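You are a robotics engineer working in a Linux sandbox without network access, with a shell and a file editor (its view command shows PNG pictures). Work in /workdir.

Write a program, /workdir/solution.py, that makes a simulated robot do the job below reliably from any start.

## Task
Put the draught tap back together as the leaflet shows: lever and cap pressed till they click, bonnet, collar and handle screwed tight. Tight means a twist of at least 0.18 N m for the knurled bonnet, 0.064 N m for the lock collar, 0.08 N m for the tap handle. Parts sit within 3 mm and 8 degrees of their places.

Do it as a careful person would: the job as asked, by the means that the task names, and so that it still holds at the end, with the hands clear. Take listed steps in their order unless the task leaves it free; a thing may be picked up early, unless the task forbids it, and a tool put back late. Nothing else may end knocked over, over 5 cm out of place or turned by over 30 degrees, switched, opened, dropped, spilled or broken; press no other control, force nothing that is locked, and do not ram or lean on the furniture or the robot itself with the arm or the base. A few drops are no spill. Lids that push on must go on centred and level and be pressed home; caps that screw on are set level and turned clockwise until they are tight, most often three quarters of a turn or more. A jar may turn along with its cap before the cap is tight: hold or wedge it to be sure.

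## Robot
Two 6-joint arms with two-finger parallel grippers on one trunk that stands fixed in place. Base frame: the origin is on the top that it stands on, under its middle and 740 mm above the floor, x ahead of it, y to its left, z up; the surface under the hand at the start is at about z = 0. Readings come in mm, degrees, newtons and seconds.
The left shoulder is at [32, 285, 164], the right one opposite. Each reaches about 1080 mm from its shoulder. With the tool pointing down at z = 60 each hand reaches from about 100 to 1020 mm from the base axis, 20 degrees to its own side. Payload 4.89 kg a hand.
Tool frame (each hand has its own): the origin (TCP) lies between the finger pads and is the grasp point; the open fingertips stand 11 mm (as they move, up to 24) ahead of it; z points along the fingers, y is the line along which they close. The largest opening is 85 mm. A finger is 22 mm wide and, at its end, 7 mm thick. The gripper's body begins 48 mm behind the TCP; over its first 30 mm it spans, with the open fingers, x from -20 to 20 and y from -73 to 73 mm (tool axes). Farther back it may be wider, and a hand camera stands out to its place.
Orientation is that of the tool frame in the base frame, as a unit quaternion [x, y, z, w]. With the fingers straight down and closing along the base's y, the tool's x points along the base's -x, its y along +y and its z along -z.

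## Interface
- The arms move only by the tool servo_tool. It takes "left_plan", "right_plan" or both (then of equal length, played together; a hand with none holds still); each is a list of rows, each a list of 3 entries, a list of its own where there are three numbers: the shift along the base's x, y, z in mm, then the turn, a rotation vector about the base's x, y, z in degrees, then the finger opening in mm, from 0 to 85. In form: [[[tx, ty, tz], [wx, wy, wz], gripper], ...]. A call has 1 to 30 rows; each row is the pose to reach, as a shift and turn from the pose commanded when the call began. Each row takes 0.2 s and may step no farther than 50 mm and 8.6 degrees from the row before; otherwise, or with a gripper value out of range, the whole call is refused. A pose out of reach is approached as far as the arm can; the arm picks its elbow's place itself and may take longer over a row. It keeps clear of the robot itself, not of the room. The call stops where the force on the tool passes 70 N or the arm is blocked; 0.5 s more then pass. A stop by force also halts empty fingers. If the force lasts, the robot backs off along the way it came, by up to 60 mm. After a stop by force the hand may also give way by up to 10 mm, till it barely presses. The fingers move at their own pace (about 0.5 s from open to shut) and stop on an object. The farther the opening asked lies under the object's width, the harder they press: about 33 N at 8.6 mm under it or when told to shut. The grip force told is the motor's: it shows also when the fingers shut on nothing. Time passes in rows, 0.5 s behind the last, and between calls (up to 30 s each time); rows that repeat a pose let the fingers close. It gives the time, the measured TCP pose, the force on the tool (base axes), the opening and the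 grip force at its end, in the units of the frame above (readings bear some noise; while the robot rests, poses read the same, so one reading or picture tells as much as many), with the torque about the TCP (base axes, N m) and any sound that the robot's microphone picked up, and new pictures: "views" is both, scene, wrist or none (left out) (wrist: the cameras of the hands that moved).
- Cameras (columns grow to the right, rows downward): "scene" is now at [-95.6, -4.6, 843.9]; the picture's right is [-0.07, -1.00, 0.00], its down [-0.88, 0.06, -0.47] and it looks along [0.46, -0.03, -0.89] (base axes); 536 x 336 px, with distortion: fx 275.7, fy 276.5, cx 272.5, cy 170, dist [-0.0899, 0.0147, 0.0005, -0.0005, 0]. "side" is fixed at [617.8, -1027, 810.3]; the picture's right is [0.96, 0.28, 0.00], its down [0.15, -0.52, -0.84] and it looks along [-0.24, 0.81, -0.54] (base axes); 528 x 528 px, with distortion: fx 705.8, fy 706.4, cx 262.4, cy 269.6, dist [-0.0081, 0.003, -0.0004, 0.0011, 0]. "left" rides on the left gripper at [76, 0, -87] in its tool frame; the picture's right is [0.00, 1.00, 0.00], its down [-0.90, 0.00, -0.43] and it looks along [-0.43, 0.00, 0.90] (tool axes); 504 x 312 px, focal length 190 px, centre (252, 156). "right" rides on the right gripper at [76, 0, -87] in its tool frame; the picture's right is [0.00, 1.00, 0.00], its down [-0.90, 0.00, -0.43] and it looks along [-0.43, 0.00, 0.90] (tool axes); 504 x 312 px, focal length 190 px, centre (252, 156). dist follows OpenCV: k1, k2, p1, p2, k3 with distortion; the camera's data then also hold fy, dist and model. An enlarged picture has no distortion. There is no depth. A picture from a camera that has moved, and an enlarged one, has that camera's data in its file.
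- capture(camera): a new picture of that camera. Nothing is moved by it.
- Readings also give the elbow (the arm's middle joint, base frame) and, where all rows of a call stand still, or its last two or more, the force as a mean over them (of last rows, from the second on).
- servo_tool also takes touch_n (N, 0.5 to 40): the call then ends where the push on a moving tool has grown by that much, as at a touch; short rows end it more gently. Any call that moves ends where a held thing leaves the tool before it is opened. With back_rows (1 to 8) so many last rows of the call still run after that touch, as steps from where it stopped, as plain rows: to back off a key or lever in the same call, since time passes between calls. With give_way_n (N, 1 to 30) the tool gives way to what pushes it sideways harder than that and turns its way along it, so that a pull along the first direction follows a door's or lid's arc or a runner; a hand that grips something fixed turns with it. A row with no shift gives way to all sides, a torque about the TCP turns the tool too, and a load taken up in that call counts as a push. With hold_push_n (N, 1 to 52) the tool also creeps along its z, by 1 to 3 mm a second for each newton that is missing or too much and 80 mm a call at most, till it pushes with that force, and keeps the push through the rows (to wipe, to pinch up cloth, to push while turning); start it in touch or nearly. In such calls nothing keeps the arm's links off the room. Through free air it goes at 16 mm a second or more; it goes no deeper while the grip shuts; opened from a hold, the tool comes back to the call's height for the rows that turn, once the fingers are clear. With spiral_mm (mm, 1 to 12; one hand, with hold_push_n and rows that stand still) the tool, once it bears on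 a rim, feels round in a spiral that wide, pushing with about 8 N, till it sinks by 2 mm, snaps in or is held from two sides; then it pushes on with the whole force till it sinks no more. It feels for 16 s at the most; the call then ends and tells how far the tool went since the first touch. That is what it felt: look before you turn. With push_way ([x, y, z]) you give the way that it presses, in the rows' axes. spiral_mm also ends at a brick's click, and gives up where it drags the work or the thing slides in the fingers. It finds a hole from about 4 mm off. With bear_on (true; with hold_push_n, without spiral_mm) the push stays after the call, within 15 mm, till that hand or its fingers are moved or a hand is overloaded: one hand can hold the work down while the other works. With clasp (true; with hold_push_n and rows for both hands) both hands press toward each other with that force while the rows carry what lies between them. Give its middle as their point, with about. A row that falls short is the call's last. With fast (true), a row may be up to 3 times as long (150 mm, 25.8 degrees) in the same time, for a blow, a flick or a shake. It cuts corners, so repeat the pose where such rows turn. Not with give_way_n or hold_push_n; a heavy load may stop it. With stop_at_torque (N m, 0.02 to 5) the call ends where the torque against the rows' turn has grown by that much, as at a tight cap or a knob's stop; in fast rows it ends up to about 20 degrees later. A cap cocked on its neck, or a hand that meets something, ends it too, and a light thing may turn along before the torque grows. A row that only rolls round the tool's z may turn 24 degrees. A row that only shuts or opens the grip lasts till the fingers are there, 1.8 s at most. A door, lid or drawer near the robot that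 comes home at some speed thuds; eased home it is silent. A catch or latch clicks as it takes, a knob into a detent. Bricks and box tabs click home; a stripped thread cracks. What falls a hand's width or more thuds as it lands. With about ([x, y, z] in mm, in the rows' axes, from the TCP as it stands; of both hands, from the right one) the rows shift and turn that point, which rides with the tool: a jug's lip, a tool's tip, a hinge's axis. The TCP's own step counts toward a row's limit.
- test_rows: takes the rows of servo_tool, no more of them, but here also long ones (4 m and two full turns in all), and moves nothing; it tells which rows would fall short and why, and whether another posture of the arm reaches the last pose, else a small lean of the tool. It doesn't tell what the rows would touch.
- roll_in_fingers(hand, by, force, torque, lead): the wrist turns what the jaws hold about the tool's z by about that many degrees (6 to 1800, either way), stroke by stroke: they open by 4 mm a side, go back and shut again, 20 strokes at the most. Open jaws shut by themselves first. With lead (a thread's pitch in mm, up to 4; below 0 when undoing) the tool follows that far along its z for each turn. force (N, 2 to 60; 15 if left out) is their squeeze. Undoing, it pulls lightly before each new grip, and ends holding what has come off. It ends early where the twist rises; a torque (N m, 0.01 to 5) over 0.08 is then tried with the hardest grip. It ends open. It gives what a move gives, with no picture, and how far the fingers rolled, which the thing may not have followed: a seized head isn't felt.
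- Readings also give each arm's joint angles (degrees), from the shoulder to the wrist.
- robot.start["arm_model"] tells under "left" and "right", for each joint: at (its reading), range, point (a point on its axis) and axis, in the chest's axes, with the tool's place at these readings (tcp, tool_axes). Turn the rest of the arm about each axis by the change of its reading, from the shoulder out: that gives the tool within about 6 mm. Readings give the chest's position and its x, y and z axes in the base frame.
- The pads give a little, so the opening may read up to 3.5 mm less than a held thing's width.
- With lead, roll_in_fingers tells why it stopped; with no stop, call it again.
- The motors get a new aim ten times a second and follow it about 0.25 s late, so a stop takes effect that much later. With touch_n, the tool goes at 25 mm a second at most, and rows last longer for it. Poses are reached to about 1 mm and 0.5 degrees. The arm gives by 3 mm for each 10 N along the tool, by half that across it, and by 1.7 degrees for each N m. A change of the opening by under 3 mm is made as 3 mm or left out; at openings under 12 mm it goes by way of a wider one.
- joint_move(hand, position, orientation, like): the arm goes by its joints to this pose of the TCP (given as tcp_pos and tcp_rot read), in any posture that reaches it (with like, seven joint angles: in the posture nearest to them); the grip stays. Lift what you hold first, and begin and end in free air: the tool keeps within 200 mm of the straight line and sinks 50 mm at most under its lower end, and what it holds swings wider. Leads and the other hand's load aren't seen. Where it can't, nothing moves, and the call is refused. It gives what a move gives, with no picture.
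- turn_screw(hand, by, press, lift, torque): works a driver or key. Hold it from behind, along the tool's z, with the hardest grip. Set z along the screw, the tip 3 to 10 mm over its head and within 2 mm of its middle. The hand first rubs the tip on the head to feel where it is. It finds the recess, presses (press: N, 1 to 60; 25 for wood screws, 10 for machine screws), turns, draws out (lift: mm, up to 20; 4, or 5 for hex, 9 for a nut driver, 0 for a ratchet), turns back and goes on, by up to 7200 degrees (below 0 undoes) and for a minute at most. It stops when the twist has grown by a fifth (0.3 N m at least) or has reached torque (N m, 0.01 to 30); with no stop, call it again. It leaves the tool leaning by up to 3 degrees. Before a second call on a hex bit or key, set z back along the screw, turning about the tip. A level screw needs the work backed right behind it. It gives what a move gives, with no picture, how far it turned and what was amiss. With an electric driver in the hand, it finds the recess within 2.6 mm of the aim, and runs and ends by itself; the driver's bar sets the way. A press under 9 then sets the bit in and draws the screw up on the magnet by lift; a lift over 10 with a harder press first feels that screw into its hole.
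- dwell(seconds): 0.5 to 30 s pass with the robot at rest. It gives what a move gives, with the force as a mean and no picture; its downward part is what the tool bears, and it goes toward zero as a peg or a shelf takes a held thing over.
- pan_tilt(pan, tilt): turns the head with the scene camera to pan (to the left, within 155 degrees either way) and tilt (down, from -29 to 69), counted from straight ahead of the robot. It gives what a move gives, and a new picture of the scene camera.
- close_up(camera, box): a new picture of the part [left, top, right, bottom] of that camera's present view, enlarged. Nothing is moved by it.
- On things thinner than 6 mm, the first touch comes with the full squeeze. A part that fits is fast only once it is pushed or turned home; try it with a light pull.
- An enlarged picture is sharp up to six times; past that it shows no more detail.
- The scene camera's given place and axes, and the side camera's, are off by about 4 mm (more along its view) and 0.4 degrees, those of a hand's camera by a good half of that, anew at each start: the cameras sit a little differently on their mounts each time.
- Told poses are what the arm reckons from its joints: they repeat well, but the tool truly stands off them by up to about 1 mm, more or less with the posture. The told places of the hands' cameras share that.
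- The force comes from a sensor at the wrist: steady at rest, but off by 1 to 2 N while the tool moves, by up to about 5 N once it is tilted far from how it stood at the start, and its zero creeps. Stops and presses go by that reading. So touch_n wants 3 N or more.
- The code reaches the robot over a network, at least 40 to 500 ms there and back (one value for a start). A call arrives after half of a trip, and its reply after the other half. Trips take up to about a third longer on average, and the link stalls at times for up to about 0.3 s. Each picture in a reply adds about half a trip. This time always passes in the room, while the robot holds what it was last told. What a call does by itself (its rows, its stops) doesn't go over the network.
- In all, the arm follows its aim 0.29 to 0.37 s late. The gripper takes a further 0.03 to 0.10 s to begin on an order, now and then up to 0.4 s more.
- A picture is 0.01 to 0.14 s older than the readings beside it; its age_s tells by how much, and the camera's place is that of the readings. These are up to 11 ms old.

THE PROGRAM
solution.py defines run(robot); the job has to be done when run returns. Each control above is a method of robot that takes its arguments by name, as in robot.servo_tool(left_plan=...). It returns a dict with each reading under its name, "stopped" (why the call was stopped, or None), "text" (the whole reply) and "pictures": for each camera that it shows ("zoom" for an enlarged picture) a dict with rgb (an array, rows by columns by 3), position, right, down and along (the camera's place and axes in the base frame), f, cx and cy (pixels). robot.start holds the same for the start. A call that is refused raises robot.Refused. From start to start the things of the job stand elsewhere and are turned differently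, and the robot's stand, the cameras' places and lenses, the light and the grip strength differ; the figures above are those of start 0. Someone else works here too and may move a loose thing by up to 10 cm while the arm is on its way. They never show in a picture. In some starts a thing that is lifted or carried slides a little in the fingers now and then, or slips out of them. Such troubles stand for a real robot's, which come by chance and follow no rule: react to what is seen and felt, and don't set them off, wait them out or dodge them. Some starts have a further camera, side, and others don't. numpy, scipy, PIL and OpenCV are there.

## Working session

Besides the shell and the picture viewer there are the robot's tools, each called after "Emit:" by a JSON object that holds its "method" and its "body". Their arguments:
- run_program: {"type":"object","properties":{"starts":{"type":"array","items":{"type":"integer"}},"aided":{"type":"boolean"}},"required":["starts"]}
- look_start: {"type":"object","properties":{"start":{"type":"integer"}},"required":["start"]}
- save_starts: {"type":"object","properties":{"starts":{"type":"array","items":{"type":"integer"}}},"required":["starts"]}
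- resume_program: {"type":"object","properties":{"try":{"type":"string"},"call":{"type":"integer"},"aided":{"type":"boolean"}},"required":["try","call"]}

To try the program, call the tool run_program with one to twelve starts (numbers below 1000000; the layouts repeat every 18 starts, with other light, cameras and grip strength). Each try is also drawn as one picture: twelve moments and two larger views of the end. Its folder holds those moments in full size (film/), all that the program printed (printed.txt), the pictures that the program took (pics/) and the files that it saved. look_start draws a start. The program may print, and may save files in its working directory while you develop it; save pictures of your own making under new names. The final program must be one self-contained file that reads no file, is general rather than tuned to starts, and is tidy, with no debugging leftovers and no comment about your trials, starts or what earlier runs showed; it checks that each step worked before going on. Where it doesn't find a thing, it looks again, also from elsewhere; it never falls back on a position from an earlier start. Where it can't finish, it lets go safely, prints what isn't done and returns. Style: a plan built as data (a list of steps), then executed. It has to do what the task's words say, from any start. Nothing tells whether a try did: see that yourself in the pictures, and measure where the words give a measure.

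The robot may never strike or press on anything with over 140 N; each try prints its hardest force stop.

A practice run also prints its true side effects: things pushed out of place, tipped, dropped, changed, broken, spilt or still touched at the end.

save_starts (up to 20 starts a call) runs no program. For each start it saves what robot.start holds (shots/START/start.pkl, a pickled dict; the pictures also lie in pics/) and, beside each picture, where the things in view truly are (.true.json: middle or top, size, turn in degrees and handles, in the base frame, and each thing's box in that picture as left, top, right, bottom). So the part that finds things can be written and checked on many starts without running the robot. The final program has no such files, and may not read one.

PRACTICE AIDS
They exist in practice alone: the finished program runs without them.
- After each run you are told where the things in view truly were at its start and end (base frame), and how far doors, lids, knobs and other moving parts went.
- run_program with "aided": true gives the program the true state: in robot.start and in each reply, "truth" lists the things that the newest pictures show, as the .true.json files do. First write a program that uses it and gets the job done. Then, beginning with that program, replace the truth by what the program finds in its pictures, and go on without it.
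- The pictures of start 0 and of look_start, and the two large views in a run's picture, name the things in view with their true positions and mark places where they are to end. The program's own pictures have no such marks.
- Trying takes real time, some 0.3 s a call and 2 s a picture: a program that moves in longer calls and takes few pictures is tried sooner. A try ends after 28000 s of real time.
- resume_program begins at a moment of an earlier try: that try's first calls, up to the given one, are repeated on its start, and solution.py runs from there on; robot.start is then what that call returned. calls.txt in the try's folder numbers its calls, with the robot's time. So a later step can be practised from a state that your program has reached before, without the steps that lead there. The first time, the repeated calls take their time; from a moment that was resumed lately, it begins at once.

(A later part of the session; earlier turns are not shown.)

Emit:
{"method": "run_program", "body": {"starts": [297,298,299,300,301,302,303,304,305,306,307,308]}}

```text
start 297: the program ran to its end; ended at 701 s after 358 calls; force stops 0; side effects: none; picture: runs/073_start297/film.png
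truly, at the start (base frame, mm): ball seat middle [310.0, -151.0, 5.0], turned -109.0 degrees; bearing cup middle [180.0, -105.0, 5.0], turned 61.0 degrees; ball lever middle [293.0, -61.0, 12.0], turned -142.0 degrees; knurled bonnet middle [435.0, 139.0, 9.0], turned -13.0 degrees; lock collar middle [435.0, 71.0, 5.0], turned -21.0 degrees; tap handle middle [464.0, -245.0, 58.0], turned -60.0 degrees; handle cap middle [189.0, 67.0, 10.0], turned -48.0 degrees; tap leaflet middle [617.0, 119.0, 133.0], turned -94.0 degrees; drying board middle [446.0, -215.0, 14.0], turned -60.0 degrees
truly, at the end (base frame, mm): ball seat middle [325.0, -30.0, 104.0], turned -111.0 degrees; bearing cup middle [325.0, -30.0, 119.0], turned 32.0 degrees; ball lever middle [325.0, -30.0, 122.0], turned 173.0 degrees; knurled bonnet middle [325.0, -30.0, 118.0], turned 148.0 degrees; lock collar middle [325.0, -30.0, 134.0], turned -32.0 degrees; tap handle middle [325.0, -30.0, 186.0], turned -9.0 degrees; handle cap middle [325.0, -30.0, 236.0], turned -48.0 degrees; drying board middle [446.0, -215.0, 14.0], turned -60.0 degrees
Done: move the hands clear.

start 298: the program ran to its end; ended at 711 s after 390 calls; force stops 0; side effects: none; picture: runs/073_start298/film.png
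truly, at the start (base frame, mm): ball seat middle [185.0, 97.0, 5.0], turned 29.0 degrees; bearing cup middle [236.0, 2.0, 5.0], turned 174.0 degrees; ball lever middle [357.0, 8.0, 6.0], turned -51.0 degrees; knurled bonnet middle [76.0, 230.0, 9.0], turned 130.0 degrees; lock collar middle [216.0, 315.0, 5.0], turned 55.0 degrees; tap handle middle [357.0, -122.0, 58.0], turned -85.0 degrees; handle cap middle [255.0, -214.0, 10.0], turned -61.0 degrees; tap leaflet middle [541.0, 234.0, 133.0], turned -106.0 degrees; drying board middle [354.0, -87.0, 14.0], turned -85.0 degrees
truly, at the end (base frame, mm): ball seat middle [275.0, 120.0, 103.0], turned 27.0 degrees; bearing cup middle [275.0, 120.0, 119.0], turned 146.0 degrees; ball lever middle [275.0, 120.0, 122.0], turned -134.0 degrees; knurled bonnet middle [275.0, 120.0, 118.0], turned -19.0 degrees; lock collar middle [275.0, 120.0, 134.0], turned 89.0 degrees; tap handle middle [275.0, 120.0, 186.0], turned -32.0 degrees; handle cap middle [275.0, 120.0, 236.0], turned -66.0 degrees; tap leaflet middle [541.0, 234.0, 133.0], turned -106.0 degrees
Done: move the hands clear.

start 299: the program ran to its end; ended at 629 s after 371 calls; force stops 0; side effects: none; picture: runs/073_start299/film.png
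truly, at the start (base frame, mm): ball seat middle [223.0, 290.0, 5.0], turned 17.0 degrees; bearing cup middle [311.0, -306.0, 5.0], turned 108.0 degrees; ball lever middle [366.0, 22.0, 6.0], turned 29.0 degrees; knurled bonnet middle [411.0, 155.0, 9.0], turned 113.0 degrees; lock collar middle [411.0, 101.0, 5.0], turned 171.0 degrees; tap handle middle [307.0, -167.0, 58.0], turned -96.0 degrees; handle cap middle [407.0, -44.0, 10.0], turned 101.0 degrees; tap leaflet middle [581.0, 112.0, 133.0], turned -85.0 degrees; drying board middle [310.0, -132.0, 14.0], turned -96.0 degrees
truly, at the end (base frame, mm): ball seat middle [275.0, 70.0, 103.0], turned 34.0 degrees; bearing cup middle [275.0, 71.0, 119.0], turned 121.0 degrees; ball lever middle [275.0, 70.0, 122.0], turned -108.0 degrees; knurled bonnet middle [275.0, 70.0, 118.0], turned -89.0 degrees; lock collar middle [275.0, 70.0, 134.0], turned 161.0 degrees; tap handle middle [275.0, 70.0, 186.0], turned -46.0 degrees; handle cap middle [275.0, 70.0, 236.0], turned 104.0 degrees; tap leaflet middle [581.0, 112.0, 133.0], turned -85.0 degrees
Done: move the hands clear.

start 300: the program ran to its end; ended at 626 s after 334 calls; force stops 0; side effects: none; picture: runs/073_start300/film.png
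truly, at the start (base frame, mm): ball seat middle [385.0, 137.0, 5.0], turned -149.0 degrees; bearing cup middle [440.0, -68.0, 5.0], turned -13.0 degrees; ball lever middle [253.0, -169.0, 6.0], turned -94.0 degrees; knurled bonnet middle [322.0, -53.0, 9.0], turned 100.0 degrees; lock collar middle [178.0, 0.0, 5.0], turned 144.0 degrees; tap handle middle [386.0, -229.0, 58.0], turned -91.0 degrees; handle cap middle [214.0, -109.0, 10.0], turned 21.0 degrees; tap leaflet middle [595.0, 12.0, 133.0], turned -86.0 degrees; drying board middle [386.0, -194.0, 14.0], turned -91.0 degrees
truly, at the end (base frame, mm): ball seat middle [325.0, 20.0, 104.0], turned -164.0 degrees; bearing cup middle [325.0, 20.0, 119.0], turned -25.0 degrees; ball lever middle [325.0, 20.0, 122.0], turned 33.0 degrees; knurled bonnet middle [325.0, 20.0, 118.0], turned 44.0 degrees; lock collar middle [325.0, 20.0, 134.0], turned 120.0 degrees; tap handle middle [325.0, 20.0, 186.0], turned 35.0 degrees; handle cap middle [325.0, 20.0, 236.0], turned 21.0 degrees
Done: move the hands clear.

start 301: the program ran to its end; ended at 661 s after 362 calls; force stops 0; side effects: none; picture: runs/073_start301/film.png
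truly, at the start (base frame, mm): ball seat middle [274.0, 151.0, 5.0], turned -59.0 degrees; bearing cup middle [256.0, -269.0, 5.0], turned -82.0 degrees; ball lever middle [151.0, -98.0, 6.0], turned -92.0 degrees; knurled bonnet middle [404.0, -3.0, 9.0], turned -70.0 degrees; lock collar middle [397.0, 198.0, 5.0], turned -31.0 degrees; tap handle middle [376.0, -262.0, 58.0], turned -77.0 degrees; handle cap middle [322.0, 84.0, 10.0], turned 0.0 degrees; tap leaflet middle [566.0, 79.0, 133.0], turned -98.0 degrees; drying board middle [368.0, -228.0, 14.0], turned -77.0 degrees
truly, at the end (base frame, mm): ball seat middle [275.0, -30.0, 104.0], turned -64.0 degrees; bearing cup middle [275.0, -30.0, 119.0], turned -63.0 degrees; ball lever middle [275.0, -30.0, 122.0], turned 108.0 degrees; knurled bonnet middle [275.0, -30.0, 118.0], turned 56.0 degrees; lock collar middle [275.0, -30.0, 134.0], turned -49.0 degrees; tap handle middle [275.0, -30.0, 186.0], turned -22.0 degrees; handle cap middle [275.0, -30.0, 236.0], turned -4.0 degrees; drying board middle [368.0, -228.0, 14.0], turned -77.0 degrees
Done: move the hands clear.

start 302: the program ran to its end; ended at 716 s after 357 calls; force stops 0; side effects: none; picture: runs/073_start302/film.png
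truly, at the start (base frame, mm): ball seat middle [439.0, 30.0, 5.0], turned 138.0 degrees; bearing cup middle [354.0, -133.0, 5.0], turned 26.0 degrees; ball lever middle [344.0, -251.0, 16.0], turned -58.0 degrees; knurled bonnet middle [237.0, 1.0, 9.0], turned -139.0 degrees; lock collar middle [445.0, 90.0, 5.0], turned -139.0 degrees; tap handle middle [317.0, -282.0, 58.0], turned -100.0 degrees; handle cap middle [309.0, -133.0, 10.0], turned -163.0 degrees; tap leaflet middle [585.0, -9.0, 133.0], turned -92.0 degrees; drying board middle [323.0, -247.0, 14.0], turned -100.0 degrees
truly, at the end (base frame, mm): ball seat middle [325.0, -30.0, 103.0], turned 134.0 degrees; bearing cup middle [325.0, -30.0, 119.0], turned 17.0 degrees; ball lever middle [325.0, -30.0, 122.0], turned 142.0 degrees; knurled bonnet middle [325.0, -30.0, 118.0], turned -152.0 degrees; lock collar middle [325.0, -30.0, 134.0], turned -148.0 degrees; tap handle middle [325.0, -30.0, 186.0], turned -46.0 degrees; handle cap middle [325.0, -30.0, 236.0], turned -169.0 degrees; drying board middle [323.0, -247.0, 14.0], turned -100.0 degrees
ball lever: the fingers met something on their way down to the ball lever; looking again
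Done: move the hands clear.

start 303: the program ran to its end; ended at 822 s after 435 calls; force stops 0; side effects: none; picture: runs/073_start303/film.png
truly, at the start (base frame, mm): ball seat middle [370.0, 54.0, 5.0], turned -28.0 degrees; bearing cup middle [243.0, 68.0, 5.0], turned -21.0 degrees; ball lever middle [222.0, 132.0, 6.0], turned -152.0 degrees; knurled bonnet middle [47.0, 97.0, 9.0], turned -170.0 degrees; lock collar middle [372.0, 167.0, 5.0], turned 63.0 degrees; tap handle middle [290.0, -250.0, 58.0], turned -82.0 degrees; handle cap middle [140.0, -44.0, 10.0], turned -99.0 degrees; tap leaflet middle [537.0, 62.0, 133.0], turned -93.0 degrees; drying board middle [286.0, -215.0, 14.0], turned -82.0 degrees
truly, at the end (base frame, mm): ball seat middle [225.0, -30.0, 103.0], turned -29.0 degrees; bearing cup middle [225.0, -30.0, 119.0], turned -50.0 degrees; ball lever middle [225.0, -30.0, 122.0], turned 29.0 degrees; knurled bonnet middle [225.0, -30.0, 118.0], turned -140.0 degrees; lock collar middle [225.0, -30.0, 134.0], turned -19.0 degrees; tap handle middle [225.0, -30.0, 186.0], turned -18.0 degrees; handle cap middle [225.0, -30.0, 236.0], turned -96.0 degrees
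Done: move the hands clear.

start 304: the program ran to its end; ended at 676 s after 385 calls; force stops 0; side effects: none; picture: runs/073_start304/film.png
truly, at the start (base frame, mm): ball seat middle [272.0, 210.0, 5.0], turned 16.0 degrees; bearing cup middle [423.0, -155.0, 5.0], turned -108.0 degrees; ball lever middle [183.0, -1.0, 6.0], turned 39.0 degrees; knurled bonnet middle [164.0, 195.0, 9.0], turned 62.0 degrees; lock collar middle [214.0, 414.0, 5.0], turned 174.0 degrees; tap handle middle [242.0, -152.0, 58.0], turned -92.0 degrees; handle cap middle [347.0, 22.0, 10.0], turned 23.0 degrees; tap leaflet middle [535.0, 127.0, 133.0], turned -85.0 degrees; drying board middle [244.0, -117.0, 14.0], turned -92.0 degrees
truly, at the end (base frame, mm): ball seat middle [225.0, 70.0, 103.0], turned 9.0 degrees; ball lever middle [225.0, 70.0, 122.0], turned 114.0 degrees; knurled bonnet middle [225.0, 70.0, 118.0], turned -172.0 degrees; lock collar middle [225.0, 70.0, 134.0], turned 14.0 degrees; tap handle middle [225.0, 70.0, 186.0], turned -42.0 degrees; handle cap middle [225.0, 70.0, 236.0], turned 19.0 degrees; tap leaflet middle [535.0, 127.0, 133.0], turned -85.0 degrees
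Done: move the hands clear.

start 305: the program ran to its end; ended at 790 s after 447 calls; force stops 0; side effects: none; picture: runs/073_start305/film.png
truly, at the start (base frame, mm): ball seat middle [107.0, -2.0, 5.0], turned 156.0 degrees; bearing cup middle [390.0, -151.0, 5.0], turned -157.0 degrees; ball lever middle [475.0, -319.0, 6.0], turned -118.0 degrees; knurled bonnet middle [462.0, -86.0, 9.0], turned 11.0 degrees; lock collar middle [325.0, 22.0, 5.0], turned -34.0 degrees; tap handle middle [359.0, -368.0, 58.0], turned -62.0 degrees; handle cap middle [326.0, -195.0, 10.0], turned -103.0 degrees; drying board middle [343.0, -337.0, 14.0], turned -62.0 degrees; tap leaflet middle [635.0, -61.0, 133.0], turned -90.0 degrees
truly, at the end (base frame, mm): ball seat middle [325.0, -80.0, 104.0], turned -177.0 degrees; bearing cup middle [325.0, -80.0, 119.0], turned 176.0 degrees; ball lever middle [325.0, -80.0, 122.0], turned -101.0 degrees; knurled bonnet middle [325.0, -80.0, 118.0], turned 117.0 degrees; lock collar middle [325.0, -80.0, 134.0], turned -91.0 degrees; tap handle middle [325.0, -80.0, 186.0], turned 93.0 degrees; handle cap middle [325.0, -80.0, 236.0], turned -69.0 degrees; drying board middle [343.0, -337.0, 14.0], turned -62.0 degrees
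ball lever: it slipped out of the fingers; looking for it
lock collar: the lock collar is no longer as it was seen; looking again
Done: move the hands clear.

start 306: the program ran to its end; ended at 676 s after 388 calls; force stops 0; side effects: none; picture: runs/073_start306/film.png
truly, at the start (base frame, mm): ball seat middle [161.0, 24.0, 5.0], turned -77.0 degrees; bearing cup middle [277.0, -256.0, 5.0], turned -169.0 degrees; ball lever middle [352.0, -132.0, 6.0], turned -60.0 degrees; knurled bonnet middle [400.0, 40.0, 9.0], turned -94.0 degrees; lock collar middle [475.0, 87.0, 5.0], turned -102.0 degrees; tap handle middle [525.0, -263.0, 58.0], turned -52.0 degrees; handle cap middle [157.0, -164.0, 10.0], turned -43.0 degrees; tap leaflet middle [618.0, 79.0, 133.0], turned -95.0 degrees; drying board middle [503.0, -235.0, 14.0], turned -52.0 degrees
truly, at the end (base frame, mm): ball seat middle [325.0, -30.0, 104.0], turned -111.0 degrees; bearing cup middle [325.0, -30.0, 119.0], turned 157.0 degrees; ball lever middle [325.0, -30.0, 122.0], turned 147.0 degrees; knurled bonnet middle [325.0, -30.0, 118.0], turned -20.0 degrees; lock collar middle [325.0, -30.0, 134.0], turned 8.0 degrees; tap handle middle [325.0, -30.0, 186.0], turned 18.0 degrees; handle cap middle [325.0, -30.0, 236.0], turned -49.0 degrees; drying board middle [503.0, -235.0, 14.0], turned -52.0 degrees
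ball seat: the ball seat is no longer as it was seen; looking again
Done: move the hands clear.

start 307: the program ran to its end; ended at 681 s after 368 calls; force stops 0; side effects: none; picture: runs/073_start307/film.png
truly, at the start (base frame, mm): ball seat middle [196.0, 116.0, 5.0], turned 62.0 degrees; bearing cup middle [184.0, -139.0, 5.0], turned 170.0 degrees; ball lever middle [361.0, -133.0, 16.0], turned 177.0 degrees; knurled bonnet middle [163.0, 219.0, 9.0], turned -81.0 degrees; lock collar middle [292.0, 168.0, 5.0], turned -37.0 degrees; tap handle middle [324.0, -164.0, 58.0], turned -115.0 degrees; handle cap middle [388.0, 78.0, 10.0], turned 176.0 degrees; tap leaflet middle [542.0, 116.0, 133.0], turned -90.0 degrees; drying board middle [339.0, -132.0, 14.0], turned -115.0 degrees
truly, at the end (base frame, mm): ball seat middle [275.0, 70.0, 103.0], turned 67.0 degrees; bearing cup middle [275.0, 70.0, 119.0], turned 151.0 degrees; ball lever middle [275.0, 70.0, 122.0], turned 87.0 degrees; knurled bonnet middle [275.0, 70.0, 118.0], turned 108.0 degrees; lock collar middle [275.0, 70.0, 134.0], turned 107.0 degrees; tap handle middle [275.0, 70.0, 186.0], turned -66.0 degrees; handle cap middle [275.0, 70.0, 236.0], turned 168.0 degrees; tap leaflet middle [542.0, 116.0, 133.0], turned -90.0 degrees
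Done: move the hands clear.

start 308: the program ran to its end; ended at 681 s after 363 calls; force stops 0; side effects: none; picture: runs/073_start308/film.png
truly, at the start (base frame, mm): ball seat middle [141.0, -116.0, 5.0], turned -34.0 degrees; bearing cup middle [262.0, -139.0, 5.0], turned -28.0 degrees; ball lever middle [204.0, -158.0, 6.0], turned -53.0 degrees; knurled bonnet middle [208.0, 43.0, 9.0], turned 18.0 degrees; lock collar middle [468.0, 68.0, 5.0], turned 57.0 degrees; tap handle middle [396.0, -290.0, 58.0], turned -102.0 degrees; handle cap middle [476.0, -39.0, 10.0], turned 35.0 degrees; tap leaflet middle [623.0, -149.0, 133.0], turned -87.0 degrees; drying board middle [404.0, -256.0, 14.0], turned -102.0 degrees
truly, at the end (base frame, mm): ball seat middle [325.0, -30.0, 103.0], turned -66.0 degrees; bearing cup middle [325.0, -30.0, 119.0], turned -64.0 degrees; ball lever middle [325.0, -30.0, 122.0], turned 116.0 degrees; knurled bonnet middle [325.0, -30.0, 118.0], turned 169.0 degrees; lock collar middle [325.0, -30.0, 134.0], turned -2.0 degrees; tap handle middle [325.0, -30.0, 186.0], turned 27.0 degrees; handle cap middle [325.0, -30.0, 236.0], turned 29.0 degrees; drying board middle [404.0, -256.0, 14.0], turned -102.0 degrees; tap leaflet middle [623.0, -149.0, 133.0], turned -87.0 degrees
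Done: move the hands clear.
```

```bash
cd /workdir && ls && cat build.sh && wc -l src/*.py solution.py && ls keep
```

```text
build.sh
dbg.py
e1.py
e2.py
e3.py
e4.py
e5.py
ed.py
geo.py
h.py
keep
last.py
layouts.pkl
lg.sh
lib0.py
main.py
mont.py
ov.py
pics
runs
shapes.py
shots
solution.py
src
src_bak1
start0
t1.py
t10.py
t11.py
t12.py
t13.py
t14.py
t15.py
t16.py
t17.py
t18.py
t19.py
t2.py
t20.py
t21.py
t22.py
t23.py
t24.py
t25.py
t26.py
t27.py
t28.py
t29.py
t3.py
t30.py
t31.py
t32.py
t33.py
t34.py
t4.py
t40.py
t41.py
t42.py
t43.py
t44.py
t45.py
t46.py
t47.py
t48.py
t49.py
t5.py
t50.py
t51.py
t52.py
t53.py
t54.py
t55.py
t56.py
t57.py
t58.py
t59.py
t6.py
t60.py
t61.py
t62.py
t63.py
t64.py
t65.py
t66.py
t67.py
t68.out
t68.py
t69.py
t7.py
t70.py
t71.py
t72.py
t73.pkl
t73.py
t74.py
t75.pkl
t75.py
t76.pkl
t76.py
t77.py
t78.py
t79.py
t8.py
t80.pkl
t80.py
t81.pkl
t81.py
t9.py
tint.pkl
tl.py
v
vis0.py
x_both.py
x_bump.py
x_drop.py
x_flex.py
x_flip.py
x_lever.py
x_resume.py
x_self.py
x_shapes.py
x_tilt.py
x_trace.py
x_under.py
x_yaw.py
#!/bin/bash
cd /workdir
if [ "$1" = final ]; then cat src/[a-g]_*.py > solution.py; else cat src/[a-g]_*.py src/z_dev.py $2 > solution.py; fi
python -c "import ast;ast.parse(open('solution.py').read())" && wc -l solution.py
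    70 src/a_base.py
   224 src/b_vision.py
   130 src/c_map.py
   161 src/d_things.py
   247 src/e_hand.py
   110 src/f_sight.py
   582 src/g_job.py
    99 src/z_dev.py
  1623 solution.py
  3246 total
final_v1.py
final_v2.py
final_v3.py
src_v1
src_v2
src_v3
```

```bash
cd /workdir && cat lg.sh; ls runs | tail -30; ./lg.sh 302 | head -120
```

```text
#!/bin/bash
d=$(ls -d runs/*start$1 | tail -1); cut -c1-${3:-150} $d/log.txt | grep -v ">> Done\|twist 320 False" | sed -n "${2:-1,200}p"
070_start274
070_start279
071_start262
071_start264
071_start265
071_start273
072_start285
072_start286
072_start287
072_start288
072_start289
072_start290
072_start291
072_start292
072_start293
072_start294
072_start295
072_start296
073_start297
073_start298
073_start299
073_start300
073_start301
073_start302
073_start303
073_start304
073_start305
073_start306
073_start307
073_start308
[9 t8] survey {'leaflet': (array([502.5, -11.5]), np.int64(-3)), 'tap': (array([328.5, -35.5]), np.int64(0)), 'board': (array([ 326.5, -253.5]), np.in
[31 t54] neck left [324.79 -29.28 118.8 ] mount [-0.85  0.24 -5.98  0.07  0.16 -0.23]
[54 t93] neck right [324.87 -29.91 118.8 ] mount [-0.47 -0.24 -1.02  0.13  0.06  0.03]
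[57 t97] pick_out ball seat [439.53  30.76  -0.5 ] 28 mid [438.81  29.89   6.98] slant 0.1 yaw 41 score 0.62
[59 t102]    grip cost 17 room 22.9
[60 t102] pin_down mid [438.63  30.13   4.6 ] slant 0.0 yaw 1 score 0.60
[64 t110] took right yaw 165 lean -0 [ 0.57  0.   28.2 ] F [ 0.4  0.3 -0.2] Tz -0.02 w 17.2 gf 26.4
[67 t113] in_fingers shift [-0.   -0.   -0.47] lean 0.0 score 0.46
[68 t116]   push 4 False h -1.43  F [ 0.9  0.2 -0.1] Tz 0.02 w 17.2 gf 25.5
[69 t118]   push 3.5 True h -3.13  F [0.4 0.1 0.5] Tz 0.01 w 17.2 gf 25.8
[69 t118] set on -3.13 (rest -4.0) off [-0.03  0.06] F [0.4 0.1 0.5] Tz 0.01 w 17.2 gf 25.8
[74 t125] on_tap seat -20 None
[77 t128] pick_out ball lever [ 322.87 -247.91    9.5 ] 62 mid [ 343.05 -250.69   12.94] slant 97.1 yaw 8 score 0.28
[77 t128] pick_out bonnet [ 343.05 -250.69    6.97] 8 None
[77 t128] pick_out cap [ 343.05 -250.69    6.97] 8 None
[80 t143]    grip cost 1054 room 2.2
[81 t143] pin_down mid [ 342.07 -251.71    6.08] slant 97.0 yaw 9 score 0.24
[84 t149] >> ball lever: the fingers met something on their way down to the ball lever; looking again
[88 t155] pick_out ball lever [ 343.05 -250.69    9.5 ] 28 mid [ 343.87 -251.46   14.34] slant 96.5 yaw 9 score 0.27
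[88 t155] pick_out bonnet [ 343.87 -251.46    8.25] 8 None
[88 t155] pick_out cap [ 343.87 -251.46    8.25] 8 None
[92 t171]    grip cost 1354 room 2.2
[93 t171] pin_down mid [ 344.24 -251.21   14.88] slant 97.0 yaw 9 score 0.36
[97 t179] took right yaw 9 lean -52 [19.9  -0.   43.98] F [-0.3 -0.2  0.5] Tz -0.08 w 8.6 gf 25.8
[102 t190] put down [158.4 -90.2  55.1]
[105 t194] pick_out ball lever [139.91 -79.61  -0.5 ] 28 mid [139.29 -79.18   4.4 ] slant 96.8 yaw -30 score 0.38
[105 t194] pick_out bonnet [139.29 -79.18  -1.62] 8 None
[105 t194] pick_out cap [139.29 -79.18  -1.62] 8 None
[107 t204]    grip cost 61 room 26.2
[108 t204] pin_down mid [139.82 -79.44   4.88] slant 97.0 yaw -30 score 0.39
[112 t213] took right yaw -30 lean -45 [16.74 -0.   47.57] F [ 0.3 -0.1  0.8] Tz -0.05 w 8.6 gf 25.3
[115 t218] in_fingers shift [ 1.24 -0.    1.24] lean 0.0 score 0.46
[116 t222]   push 4 False h -4.57  F [ 0.9  1.2 -1.4] Tz -0.11 w 8.6 gf 26.0
[117 t225]   push 3.5 True h -8.81  F [ 1.1  0.8 -0.5] Tz -0.05 w 8.6 gf 26.4
[117 t225] set on -8.81 (rest -7.0) off [0.23 0.48] F [ 1.1  0.8 -0.5] Tz -0.05 w 8.6 gf 26.4
[118 t227]    ! servo_tool heard: snap
[118 t227]   push 25 False h -21.09 heard: snap F [ 0.5 -2.5 12.4] Tz -0.08 w 8.6 gf 25.7
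[124 t235] on_tap -0.97 true None score 0.32 off [0.16 0.09] slant 0.5
[127 t241] pick_out bearing cup [ 352.18 -132.31   -0.5 ] 28 mid [ 353.47 -133.03    5.92] slant 0.6 yaw 85 score 0.56
[129 t247]    grip cost 17 room 11.6
[130 t247] pin_down mid [ 353.35 -132.97    4.44] slant 0.0 yaw 159 score 0.56
[134 t254] took right yaw -135 lean 0 [-0.08  0.   28.46] F [0.1 0.2 0.1] Tz 0.00 w 16.8 gf 25.8
[137 t257] in_fingers shift [ 0.   -0.   -0.39] lean 0.0 score 0.47
[139 t264]   push 4 False h -0.17  F [0.3 0.2 0.8] Tz 0.02 w 16.8 gf 25.9
[140 t267]   push 3.5 True h -3.07  F [-0.1  0.3  1. ] Tz 0.02 w 16.8 gf 25.7
[140 t267] set on -3.07 (rest -3.0) off [-0.52  0.05] F [-0.1  0.3  1. ] Tz 0.02 w 16.8 gf 25.7
[145 t272] on_tap -0.52 true None score 0.39 off [-0.02  0.21] slant 0.0
[148 t276] pick_out bonnet [240.03   3.49  -0.5 ] 28 mid [237.16   1.57   7.78] slant 0.5 yaw -67 score 0.47
[150 t284]    grip cost 30 room 10.8
[151 t284] pin_down mid [237.33   1.52   8.73] slant 0.0 yaw -166 score 0.50
[155 t292] took right yaw 15 lean -0 [ 0.05  0.   25.17] F [ 0.4  0.9 -0.4] Tz -0.02 w 30.0 gf 26.2
[159 t300] in_fingers shift [-0.   -0.   -0.23] lean 0.0 score 0.47
[161 t308]   push 4 False h 0.65  F [0.  0.3 0.3] Tz 0.02 w 30.0 gf 25.9
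[162 t310]   push 3.5 True h -2.85  F [ 0.  -0.4  0.8] Tz 0.02 w 30.0 gf 25.7
[162 t310] set on -2.85 (rest -2.5) off [-0.17 -0.1 ] F [ 0.  -0.4  0.8] Tz 0.02 w 30.0 gf 25.7
[183 t369]   twist 316 True h -9.2 F [0.3 0.6 0.5] Tz -0.19 w 29.6 gf 26.1 
[187 t379]   twist 33 True h -9.8 F [-0.1 -0.3  0.3] Tz -0.20 w 29.6 gf 26.0 
[210 t414]   tighten [0.2  0.17 0.19 0.19 0.17 0.2  0.1  0.21 0.16 0.36 0.16 0.3  0.09 0.27 0.18 0.26 0.22 0.24 0.26]
[212 t417] >> bonnet: it takes a twist of 0.30 N m
[215 t419] on_tap -0.41 true None score 0.50 off [ 0.05 -0.  ] slant 0.2
[221 t433] pick_out lock collar [445.05  91.22  -0.5 ] 28 mid [445.03  91.17   5.8 ] slant 1.0 yaw -64 score 0.67
[223 t438]    grip cost 20 room 24.5
[224 t438] pin_down mid [444.89  91.18   4.45] slant 0.0 yaw -39 score 0.64
[228 t445] took left yaw 120 lean 0 [-0.43  0.   25.95] F [-0.6  0.1 -1.2] Tz -0.02 w 19.5 gf 26.0
[231 t448] in_fingers shift [ 0.   -0.   -0.02] lean 0.0 score 0.56
[232 t453]   push 4 False h 19.47  F [ 0.  -0.6 -0.8] Tz 0.01 w 19.5 gf 25.3
[233 t455]   push 3.5 True h 16.27  F [-0.6  0.6 -0.2] Tz -0.01 w 19.5 gf 25.8
[233 t455] set on 16.27 (rest 16.8) off [-0.19 -0.16] F [-0.6  0.6 -0.2] Tz -0.01 w 19.5 gf 25.8
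[254 t512]   twist 163 True h 11.3 F [-1.1  1.3 -0.4] Tz -0.09 w 19.9 gf 25.6 
[258 t519]   twist 12 True h 10.9 F [ 0.  -0.3 -0.3] Tz -0.10 w 19.9 gf 25.4 
[266 t531]   tighten [0.2  0.09 0.14 0.17]
[268 t534] >> lock collar: it takes a twist of 0.17 N m
[271 t536] on_tap -1.0 true None score 0.57 off [ 0.03 -0.01] slant 0.1
[277 t548] pick_out handle [ 325.16 -287.32    9.5 ] 28 mid [ 316.52 -281.56   56.17] slant 0.5 yaw -8 score 0.59
[279 t553]    grip cost 23 room 38.7
[280 t553] pin_down mid [ 316.88 -281.59   57.69] slant 0.0 yaw 61 score 0.36
[284 t563] took right yaw -120 lean 0 [-0.6   0.   77.91] F [ 0.   0.6 -0.9] Tz -0.01 w 21.8 gf 25.0
[289 t576] in_fingers shift [-0.   -0.    0.96] lean 0.0 score 0.30
[290 t580]   push 4 False h 29.73  F [0.1 0.4 0.5] Tz 0.02 w 21.8 gf 25.5
[291 t582]   push 3.5 True h 25.73  F [0.3 0.5 0.2] Tz 0.02 w 22.2 gf 26.2
[291 t582] set on 25.73 (rest 27.2) off [-0.28 -0.3 ] F [0.3 0.5 0.2] Tz 0.02 w 22.2 gf 26.2
[317 t651]   twist 102 True h 20.7 F [-0.4  0.4  0.3] Tz -0.05 w 21.8 gf 25.4 
[322 t659]   twist 15 True h 19.5 F [0.1 0.7 0.6] Tz -0.11 w 22.6 gf 25.7 
[327 t666]   tighten [0.3  0.38]
[329 t670] >> handle: it takes a twist of 0.30 N m
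[332 t672] on_tap -2.63 true None score 0.41 off [-0.23 -0.01] slant 0.7
[335 t677] pick_out cap [ 309.35 -132.2    -0.5 ] 28 mid [ 308.5  -132.66    6.9 ] slant 0.4 yaw -11 score 0.74
[337 t682]    grip cost 24 room 12.9
[338 t682] pin_down mid [ 308.38 -132.62    9.04] slant 0.0 yaw 128 score 0.50
[342 t689] took right yaw 195 lean -0 [-0.13  0.   27.51] F [-0.1  0.6  0.1] Tz 0.00 w 24.2 gf 25.6
[345 t693] in_fingers shift [0.   0.   0.13] lean 0.0 score 0.40
[346 t696]   push 4 False h 111.97  F [0.  0.1 0.4] Tz 0.02 w 24.2 gf 25.9
[347 t699]   push 3.5 True h 108.57  F [ 0.2 -0.1  1.5] Tz 0.01 w 24.2 gf 25.8
[347 t699] set on 108.57 (rest 109.5) off [ 0.29 -0.03] F [ 0.2 -0.1  1.5] Tz 0.01 w 24.2 gf 25.8
[348 t701]    ! servo_tool heard: snap
[348 t701]   push 25 False h 107.37 heard: snap F [-2.7 -1.8 16.1] Tz 0.02 w 24.2 gf 25.9
[354 t708] on_tap -1.03 true None score 0.54 off [-0.17  0.1 ] slant 0.1
[357 t716] real 946 s, cpu 51 s
```

```bash
cd /workdir && cp -r src keep/src_v4 && ./build.sh final && cp solution.py keep/final_v4.py && awk 'length>120' solution.py | wc -l && cat src/a_base.py src/b_vision.py
```

```text
1524 solution.py
0
"""Puts a draught tap back together: seat, lever, cup, bonnet, collar, handle and cap, in the leaflet's order.

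The head's camera maps the table, and each hand measures the tap's neck. Each part is then found by its edges in a
hand's camera, taken, set on the neck by touch, pressed or screwed home and looked at there. PLAN lists the steps.

Lengths are in mm, angles in degrees, forces in N and torques in N m, all in the robot's base frame.
"""
from contextlib import suppress
from dataclasses import dataclass
from itertools import product

import cv2
import numpy as np
from scipy.ndimage import gaussian_filter1d
from scipy.optimize import least_squares
from scipy.spatial.transform import Rotation as Rot


# ---------------------------------------------------------------- geometry

UP = np.array([0., 0., 1.])
CIRCLE = np.array([(np.cos(a), np.sin(a)) for a in np.radians(range(0, 360, 10))])


def unit(v):
    v = np.asarray(v, float)
    return v / np.maximum(np.linalg.norm(v, axis=-1, keepdims=True), 1e-9)


def across(axis):
    """Two unit vectors square to an axis and to each other."""
    a = unit(np.cross(axis, np.eye(3)[np.argmin(np.abs(axis))]))
    return a, np.cross(axis, a)


def turn(x=0., y=0., z=0.):
    """The matrix of a rotation vector."""
    return Rot.from_rotvec([x, y, z], degrees=True).as_matrix()


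def slant(axis):
    """The angle of a direction from the upright."""
    return np.degrees(np.arccos(np.clip(axis[2], -1, 1)))


def bearing(v):
    return np.degrees(np.arctan2(v[1], v[0]))


class Solid:
    """A block, swollen sideways by a radius; with no width and no depth it is a cylinder."""

    def __init__(self, middle, half, radius=0., axes=np.eye(3)):
        self.middle, self.half, self.radius, self.axes = np.array(middle, float), np.array(half, float), radius, axes

    def placed(self, origin, yaw):
        return Solid(origin + turn(z=yaw) @ self.middle, self.half, self.radius, turn(z=yaw) @ self.axes)

    def distance(self, points):
        q = np.abs((points - self.middle) @ self.axes) - self.half
        side = np.hypot(np.maximum(q[..., 0], 0), np.maximum(q[..., 1], 0)) - self.radius
        side += np.minimum(np.maximum(q[..., 0], q[..., 1]), 0)
        return np.hypot(np.maximum(side, 0), np.maximum(q[..., 2], 0)) + np.minimum(np.maximum(side, q[..., 2]), 0)

    def corners(self):
        ring = [turn(z=a)[0] * self.radius for a in range(0, 360, 30)]
        local = [np.multiply(signs, self.half) + r for signs in product((-1, 1), repeat=3) for r in ring]
        return self.middle + np.array(local) @ self.axes.T


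# ---------------------------------------------------------------- vision

FAIR, GOOD = .22, .42   # how well a shape's edges must fit a picture


class View:
    """A picture with its camera; mount is the camera's error (mm and degrees, in its own axes)."""

    def __init__(self, pic, mount=np.zeros(6)):
        self.pic, self.rgb, self.dist = pic, np.ascontiguousarray(pic['rgb']), pic.get('dist')
        told = np.array([pic['right'], pic['down'], pic['along']], float).T
        self.eye = np.array(pic['position'], float) + told @ mount[:3]
        self.axes = told @ Rot.from_rotvec(mount[3:], degrees=True).as_matrix()
        self.f = np.array([pic['f'], pic.get('fy', pic['f'])], float)
        self.c, self.veils = np.array([pic['cx'], pic['cy']], float), []
        self.clear = np.pad(np.ones(np.subtract(self.rgb.shape[:2], 6), np.uint8), 3)

    def hide(self, solids):
        """Leaves out what the picture shows of these solids."""
        for solid in solids:
            corners = self.project(solid.corners()).clip(-9999, 9999).astype(np.int32)
            cv2.fillConvexPoly(self.clear, cv2.convexHull(corners), 0)

    def pixel(self, point):
        """The length that a pixel covers at a point."""
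        return np.linalg.norm(self.eye - point) / self.f[0]

    def project(self, points):
        q = (np.asarray(points, float) - self.eye) @ self.axes
        xy = q[..., :2] / np.maximum(q[..., 2:], 1e-3)
        if self.dist is not None:
            r2 = np.minimum((xy ** 2).sum(-1, keepdims=True), 2.5)
            xy = xy * (1 + self.dist[0] * r2 + self.dist[1] * r2 ** 2)
        return self.c + self.f * xy

    def sees(self, points):
        uv = self.project(points).clip(0, np.array(self.rgb.shape[1::-1]) - 1).astype(int)
        return self.clear[uv[..., 1], uv[..., 0]] > 0

    def sample(self, points):
        uv = (self.project(points) - .5).astype(np.float32)
        return cv2.remap(self.rgb, uv[..., 0], uv[..., 1], cv2.INTER_LINEAR, borderMode=cv2.BORDER_REPLICATE)

    def onto(self, points, origin, normal=UP):
        """Where the lines of sight through the points meet a plane."""
        d = np.asarray(points, float) - self.eye
        return self.eye + d * (((origin - self.eye) @ normal) / (d @ normal))[..., None]


class Shape:
    """A turned part, given by its closed outline of (radius, height), anticlockwise."""

    def __init__(self, outline, faint=()):
        self.p = np.array(outline, float)
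        self.step = np.roll(self.p, -1, 0) - self.p
        self.normal = unit(self.step[:, ::-1] * [1, -1])
        self.sharp = (self.normal * np.roll(self.normal, 1, 0)).sum(1) < .88
        self.sharp[list(faint)] = False
        self.radius, self.low, self.height = self.p[:, 0].max(), self.p[:, 1].min(), self.p[:, 1].max()
        solid = np.zeros((int((self.height - self.low) * 10) + 9, int(self.radius * 10) + 5), np.uint8)
        cv2.fillPoly(solid, [np.round((self.p - [0, self.low - .4]) * 10).astype(np.int32)], 1)
        self.solid = cv2.erode(solid, np.ones((3, 3), np.uint8)) > 0

    def edges(self, base, axis, eye, gap=.6):
        """Points and tangents of the creases and outlines that the eye sees, each place in its view counted once."""
        frame = np.array([*across(axis), axis])
        e = frame @ (eye - base)
        far, toward = np.hypot(e[0], e[1]) + 1e-6, np.arctan2(e[1], e[0])
        offset = self.normal[:, 1] * (e[2] - self.p[:, 1]) - self.normal[:, 0] * self.p[:, 0]
        points, tangents = [], []
        for i, (r, z) in enumerate(self.p):
            t = np.linspace(0, 2 * np.pi, int(2 * np.pi * r / gap), endpoint=False)
            front = [self.normal[k, 0] * far * np.cos(t - toward) + offset[k] > 0 for k in (i - 1, i)]
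            t = t[(front[0] != front[1]) | (self.sharp[i] & front[0])]
            points.append(np.c_[r * np.cos(t), r * np.sin(t), z + 0 * t])
            tangents.append(np.c_[-np.sin(t), np.cos(t), 0 * t])
            if r + self.step[i, 0] / 2 > .5 and abs(offset[i]) < abs(self.normal[i, 0]) * far:
                n = max(1, int(np.linalg.norm(self.step[i]) / gap))
                line = self.p[i] + np.outer((np.arange(n) + .5) / n, self.step[i])
                for t in toward + np.arccos(-offset[i] / (self.normal[i, 0] * far)) * np.array([1, -1]):
                    side = np.array([[np.cos(t), np.sin(t), 0], [0, 0, 1]])
                    points.append(line @ side)
                    tangents.append(np.tile(unit(self.step[i]) @ side, (n, 1)))
        points, tangents = np.vstack(points), np.vstack(tangents)
        ray = points[:, None] + unit(e - points)[:, None] * np.arange(.5, 45, .7)[:, None]
        col = np.minimum(np.hypot(ray[..., 0], ray[..., 1]) * 10 + .5, self.solid.shape[1] - 1).astype(int)
        row = np.clip((ray[..., 2] - self.low + .45) * 10, 0, self.solid.shape[0] - 1).astype(int)
        shown = np.flatnonzero(~self.solid[row, col].any(1))
        cells = np.round(unit(points[shown] - e) @ np.transpose(across(unit(e))) * np.linalg.norm(e) / (.8 * gap))
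        shown = shown[np.unique(cells @ [1, 1000], return_index=True)[1]]
        return base + points[shown] @ frame, tangents[shown] @ frame


class Patch:
    """The edge directions in a picture round a point, on a plane that faces the camera."""

    def __init__(self, view, centre, half, res):
        self.view, self.centre, self.res, self.n = view, np.asarray(centre, float), res, int(half / res)
        self.normal = unit(view.eye - centre)
        self.basis = np.array(across(self.normal))
        ticks = np.arange(-self.n, self.n + 1) * res
        grid = self.centre + np.stack(np.meshgrid(ticks, ticks), -1) @ self.basis
        blur = max(res, .7 * view.pixel(centre))
        log = cv2.GaussianBlur(np.log(view.sample(grid).astype(np.float32) + 12), (0, 0), blur / res)
        gx, gy = cv2.Sobel(log, -1, 1, 0) * (blur / res / 8), cv2.Sobel(log, -1, 0, 1) * (blur / res / 8)
        size = np.sqrt((gx * gx + gy * gy).mean(2)) + 1e-6
        weight = view.sees(grid) / (size * (size + .04))
        self.field = ((gy * gy - gx * gx).mean(2) * weight, -2 * (gx * gy).mean(2) * weight)

    def flat(self, points):
        return (self.view.onto(points, self.centre, self.normal) - self.centre) @ self.basis.T / self.res

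    def agreement(self, points, tangents, anchor):
        """For each place of the anchor, how well the picture's edges run along the model's."""
        at = self.flat(points)
        d = self.flat(points + .1 * tangents) - at
        twice, at = 2 * np.arctan2(d[:, 1], d[:, 0]), at - self.flat(anchor)
        m = int(np.abs(at).max()) + 2
        cell, part = np.floor(at).astype(int) + m, at - np.floor(at)
        score = 0
        for field, value in zip(self.field, (np.cos(twice), np.sin(twice))):
            kernel = np.zeros((2 * m + 1, 2 * m + 1), np.float32)
            for dx, dy in np.ndindex(2, 2):
                share = np.abs((1 - dx - part[:, 0]) * (1 - dy - part[:, 1]))
                np.add.at(kernel, (cell[:, 1] + dy, cell[:, 0] + dx), share * value / len(at))
            score = score + cv2.filter2D(field.astype(np.float32), -1, kernel, borderType=cv2.BORDER_CONSTANT)
        return score

    def boldness(self, shape, pose, anchor):
        """For each place of the anchor, how much busier the picture is within the shape's outline than round it."""
        ring = CIRCLE @ across(pose.axis)
        rings = np.array([self.flat(pose.at(h) + r * ring) for r, h in shape.p]) - self.flat(anchor)
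        m = int(np.abs(rings).max() + 5 / self.res) + 1
        outside = np.ones((2 * m + 1, 2 * m + 1), np.uint8)
        for pair in zip(rings, rings[1:]):
            cv2.fillConvexPoly(outside, cv2.convexHull(np.round(np.vstack(pair) + m).astype(np.int32)), 0)
        away = cv2.distanceTransform(outside, cv2.DIST_L2, 3) * self.res
        inner, outer = away == 0, (away > 1.5) & (away < 5)
        return cv2.filter2D(np.hypot(*self.field), -1, (inner / inner.sum() - outer / outer.sum()).astype(np.float32))

    def best(self, score, reach):
        """The highest score within reach of the middle, and its place."""
        k = min(self.n, int(reach / self.res))
        score = score[self.n - k:self.n + k + 1, self.n - k:self.n + k + 1]
        y, x = np.unravel_index(score.argmax(), score.shape)
        return float(score[y, x]), self.centre + (np.array([x, y]) - k) * self.res @ self.basis


def snap(view, points, tangents, reach):
    """The picture's nearest edge beside each model point: its place, the way across it and its weight."""
    normals = unit(np.cross(tangents, view.eye - points))
    blur = max(.08, .7 * view.pixel(points[0]))
    s = np.arange(-reach - 3 * blur, reach + 3 * blur, .03)
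    line = points[:, None] + normals[:, None] * s[:, None]
    log = sum(np.log(view.sample(line + tangents[:, None] * t).astype(np.float32) + 12) for t in (-.25, 0, .25)) / 3
    slope = np.linalg.norm(gaussian_filter1d(log, blur / .03, axis=1, order=1), axis=2) * blur / .03
    strength = slope / (slope + .06) * ((slope >= np.roll(slope, 1, 1)) & (slope > np.roll(slope, -1, 1)))
    best = (strength * np.exp(-(s / reach) ** 2) * (np.abs(s) < reach)).argmax(1)
    each = np.arange(len(points))
    clear = np.all([view.sees(points)] + [veil.distance(points) > 0 for veil in view.veils], axis=0)
    return line[each, best], normals, strength[each, best] * clear


@dataclass
class Pose:
    """A turned part's place: the middle of its base, and its axis from there."""
    base: np.ndarray
    axis: np.ndarray
    score: float = 0.

    def at(self, height):
        return self.base + height * self.axis

    def flipped(self, height):
        return Pose(self.at(height), -self.axis, self.score)

    def out_of(self, pos, rot):
        return Pose(pos + rot @ self.base, rot @ self.axis, self.score)

    def into(self, pos, rot):
        return Pose((self.base - pos) @ rot, self.axis @ rot, self.score)


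def match(view, shape, poses, reach, res, bold=0):
    """Slides each pose across the view to where it fits best, and sorts them; bold is the weight of boldness."""
    middle = (shape.low + shape.height) / 2
    half = reach + np.hypot(shape.radius, shape.height - middle) + (7 if bold else 3)
    patch, found = Patch(view, poses[0].at(middle), half, res), []
    for pose in poses:
        anchor = pose.at(middle)
        scores = patch.agreement(*shape.edges(pose.base, pose.axis, view.eye), anchor)
        score, seen = patch.best(scores + bold * patch.boldness(shape, pose, anchor) if bold else scores, reach)
        found.append(Pose(pose.base + view.onto(seen, anchor) - anchor, pose.axis, score))
    return sorted(found, key=lambda pose: -pose.score)


def refine(views, shape, pose, spread, frame=np.eye(3)):
    """Fits a pose to the views' edges; spread tells how far it may shift along and turn about the frame's axes."""
    middle, x = (shape.low + shape.height) / 2, np.zeros(6)

    def changed(y):
        axis = turn(*frame @ y[3:]) @ pose.axis
        return pose.at(middle) + frame @ y[:3] - middle * axis, axis

    for reach in (.8, .5, .3):
        base, axis = changed(x)
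        edges = [shape.edges(base, axis, view.eye) for view in views]
        seen = [(points, *snap(view, points, tangents, reach)) for view, (points, tangents) in zip(views, edges)]
        points, found, normals, weight = (np.concatenate(a) for a in zip(*seen))

        def miss(y):
            b, a = changed(y)
            return ((b + Rot.from_rotvec(np.cross(axis, a)).apply(points - base) - found) * normals).sum(1)

        x = least_squares(lambda y: np.r_[miss(y) * weight / .15, 3 * y / spread], x, loss='soft_l1').x
    return Pose(*changed(x), float((weight * np.exp(-(miss(x) / .2) ** 2)).mean()))


def meeting(eyes, points):
    """The point nearest to the lines of sight from the eyes through the points."""
    sideways = [np.eye(3) - np.outer(d, d) for d in unit(np.subtract(points, eyes))]
    return np.linalg.solve(sum(sideways), sum(m @ eye for m, eye in zip(sideways, eyes)))
```

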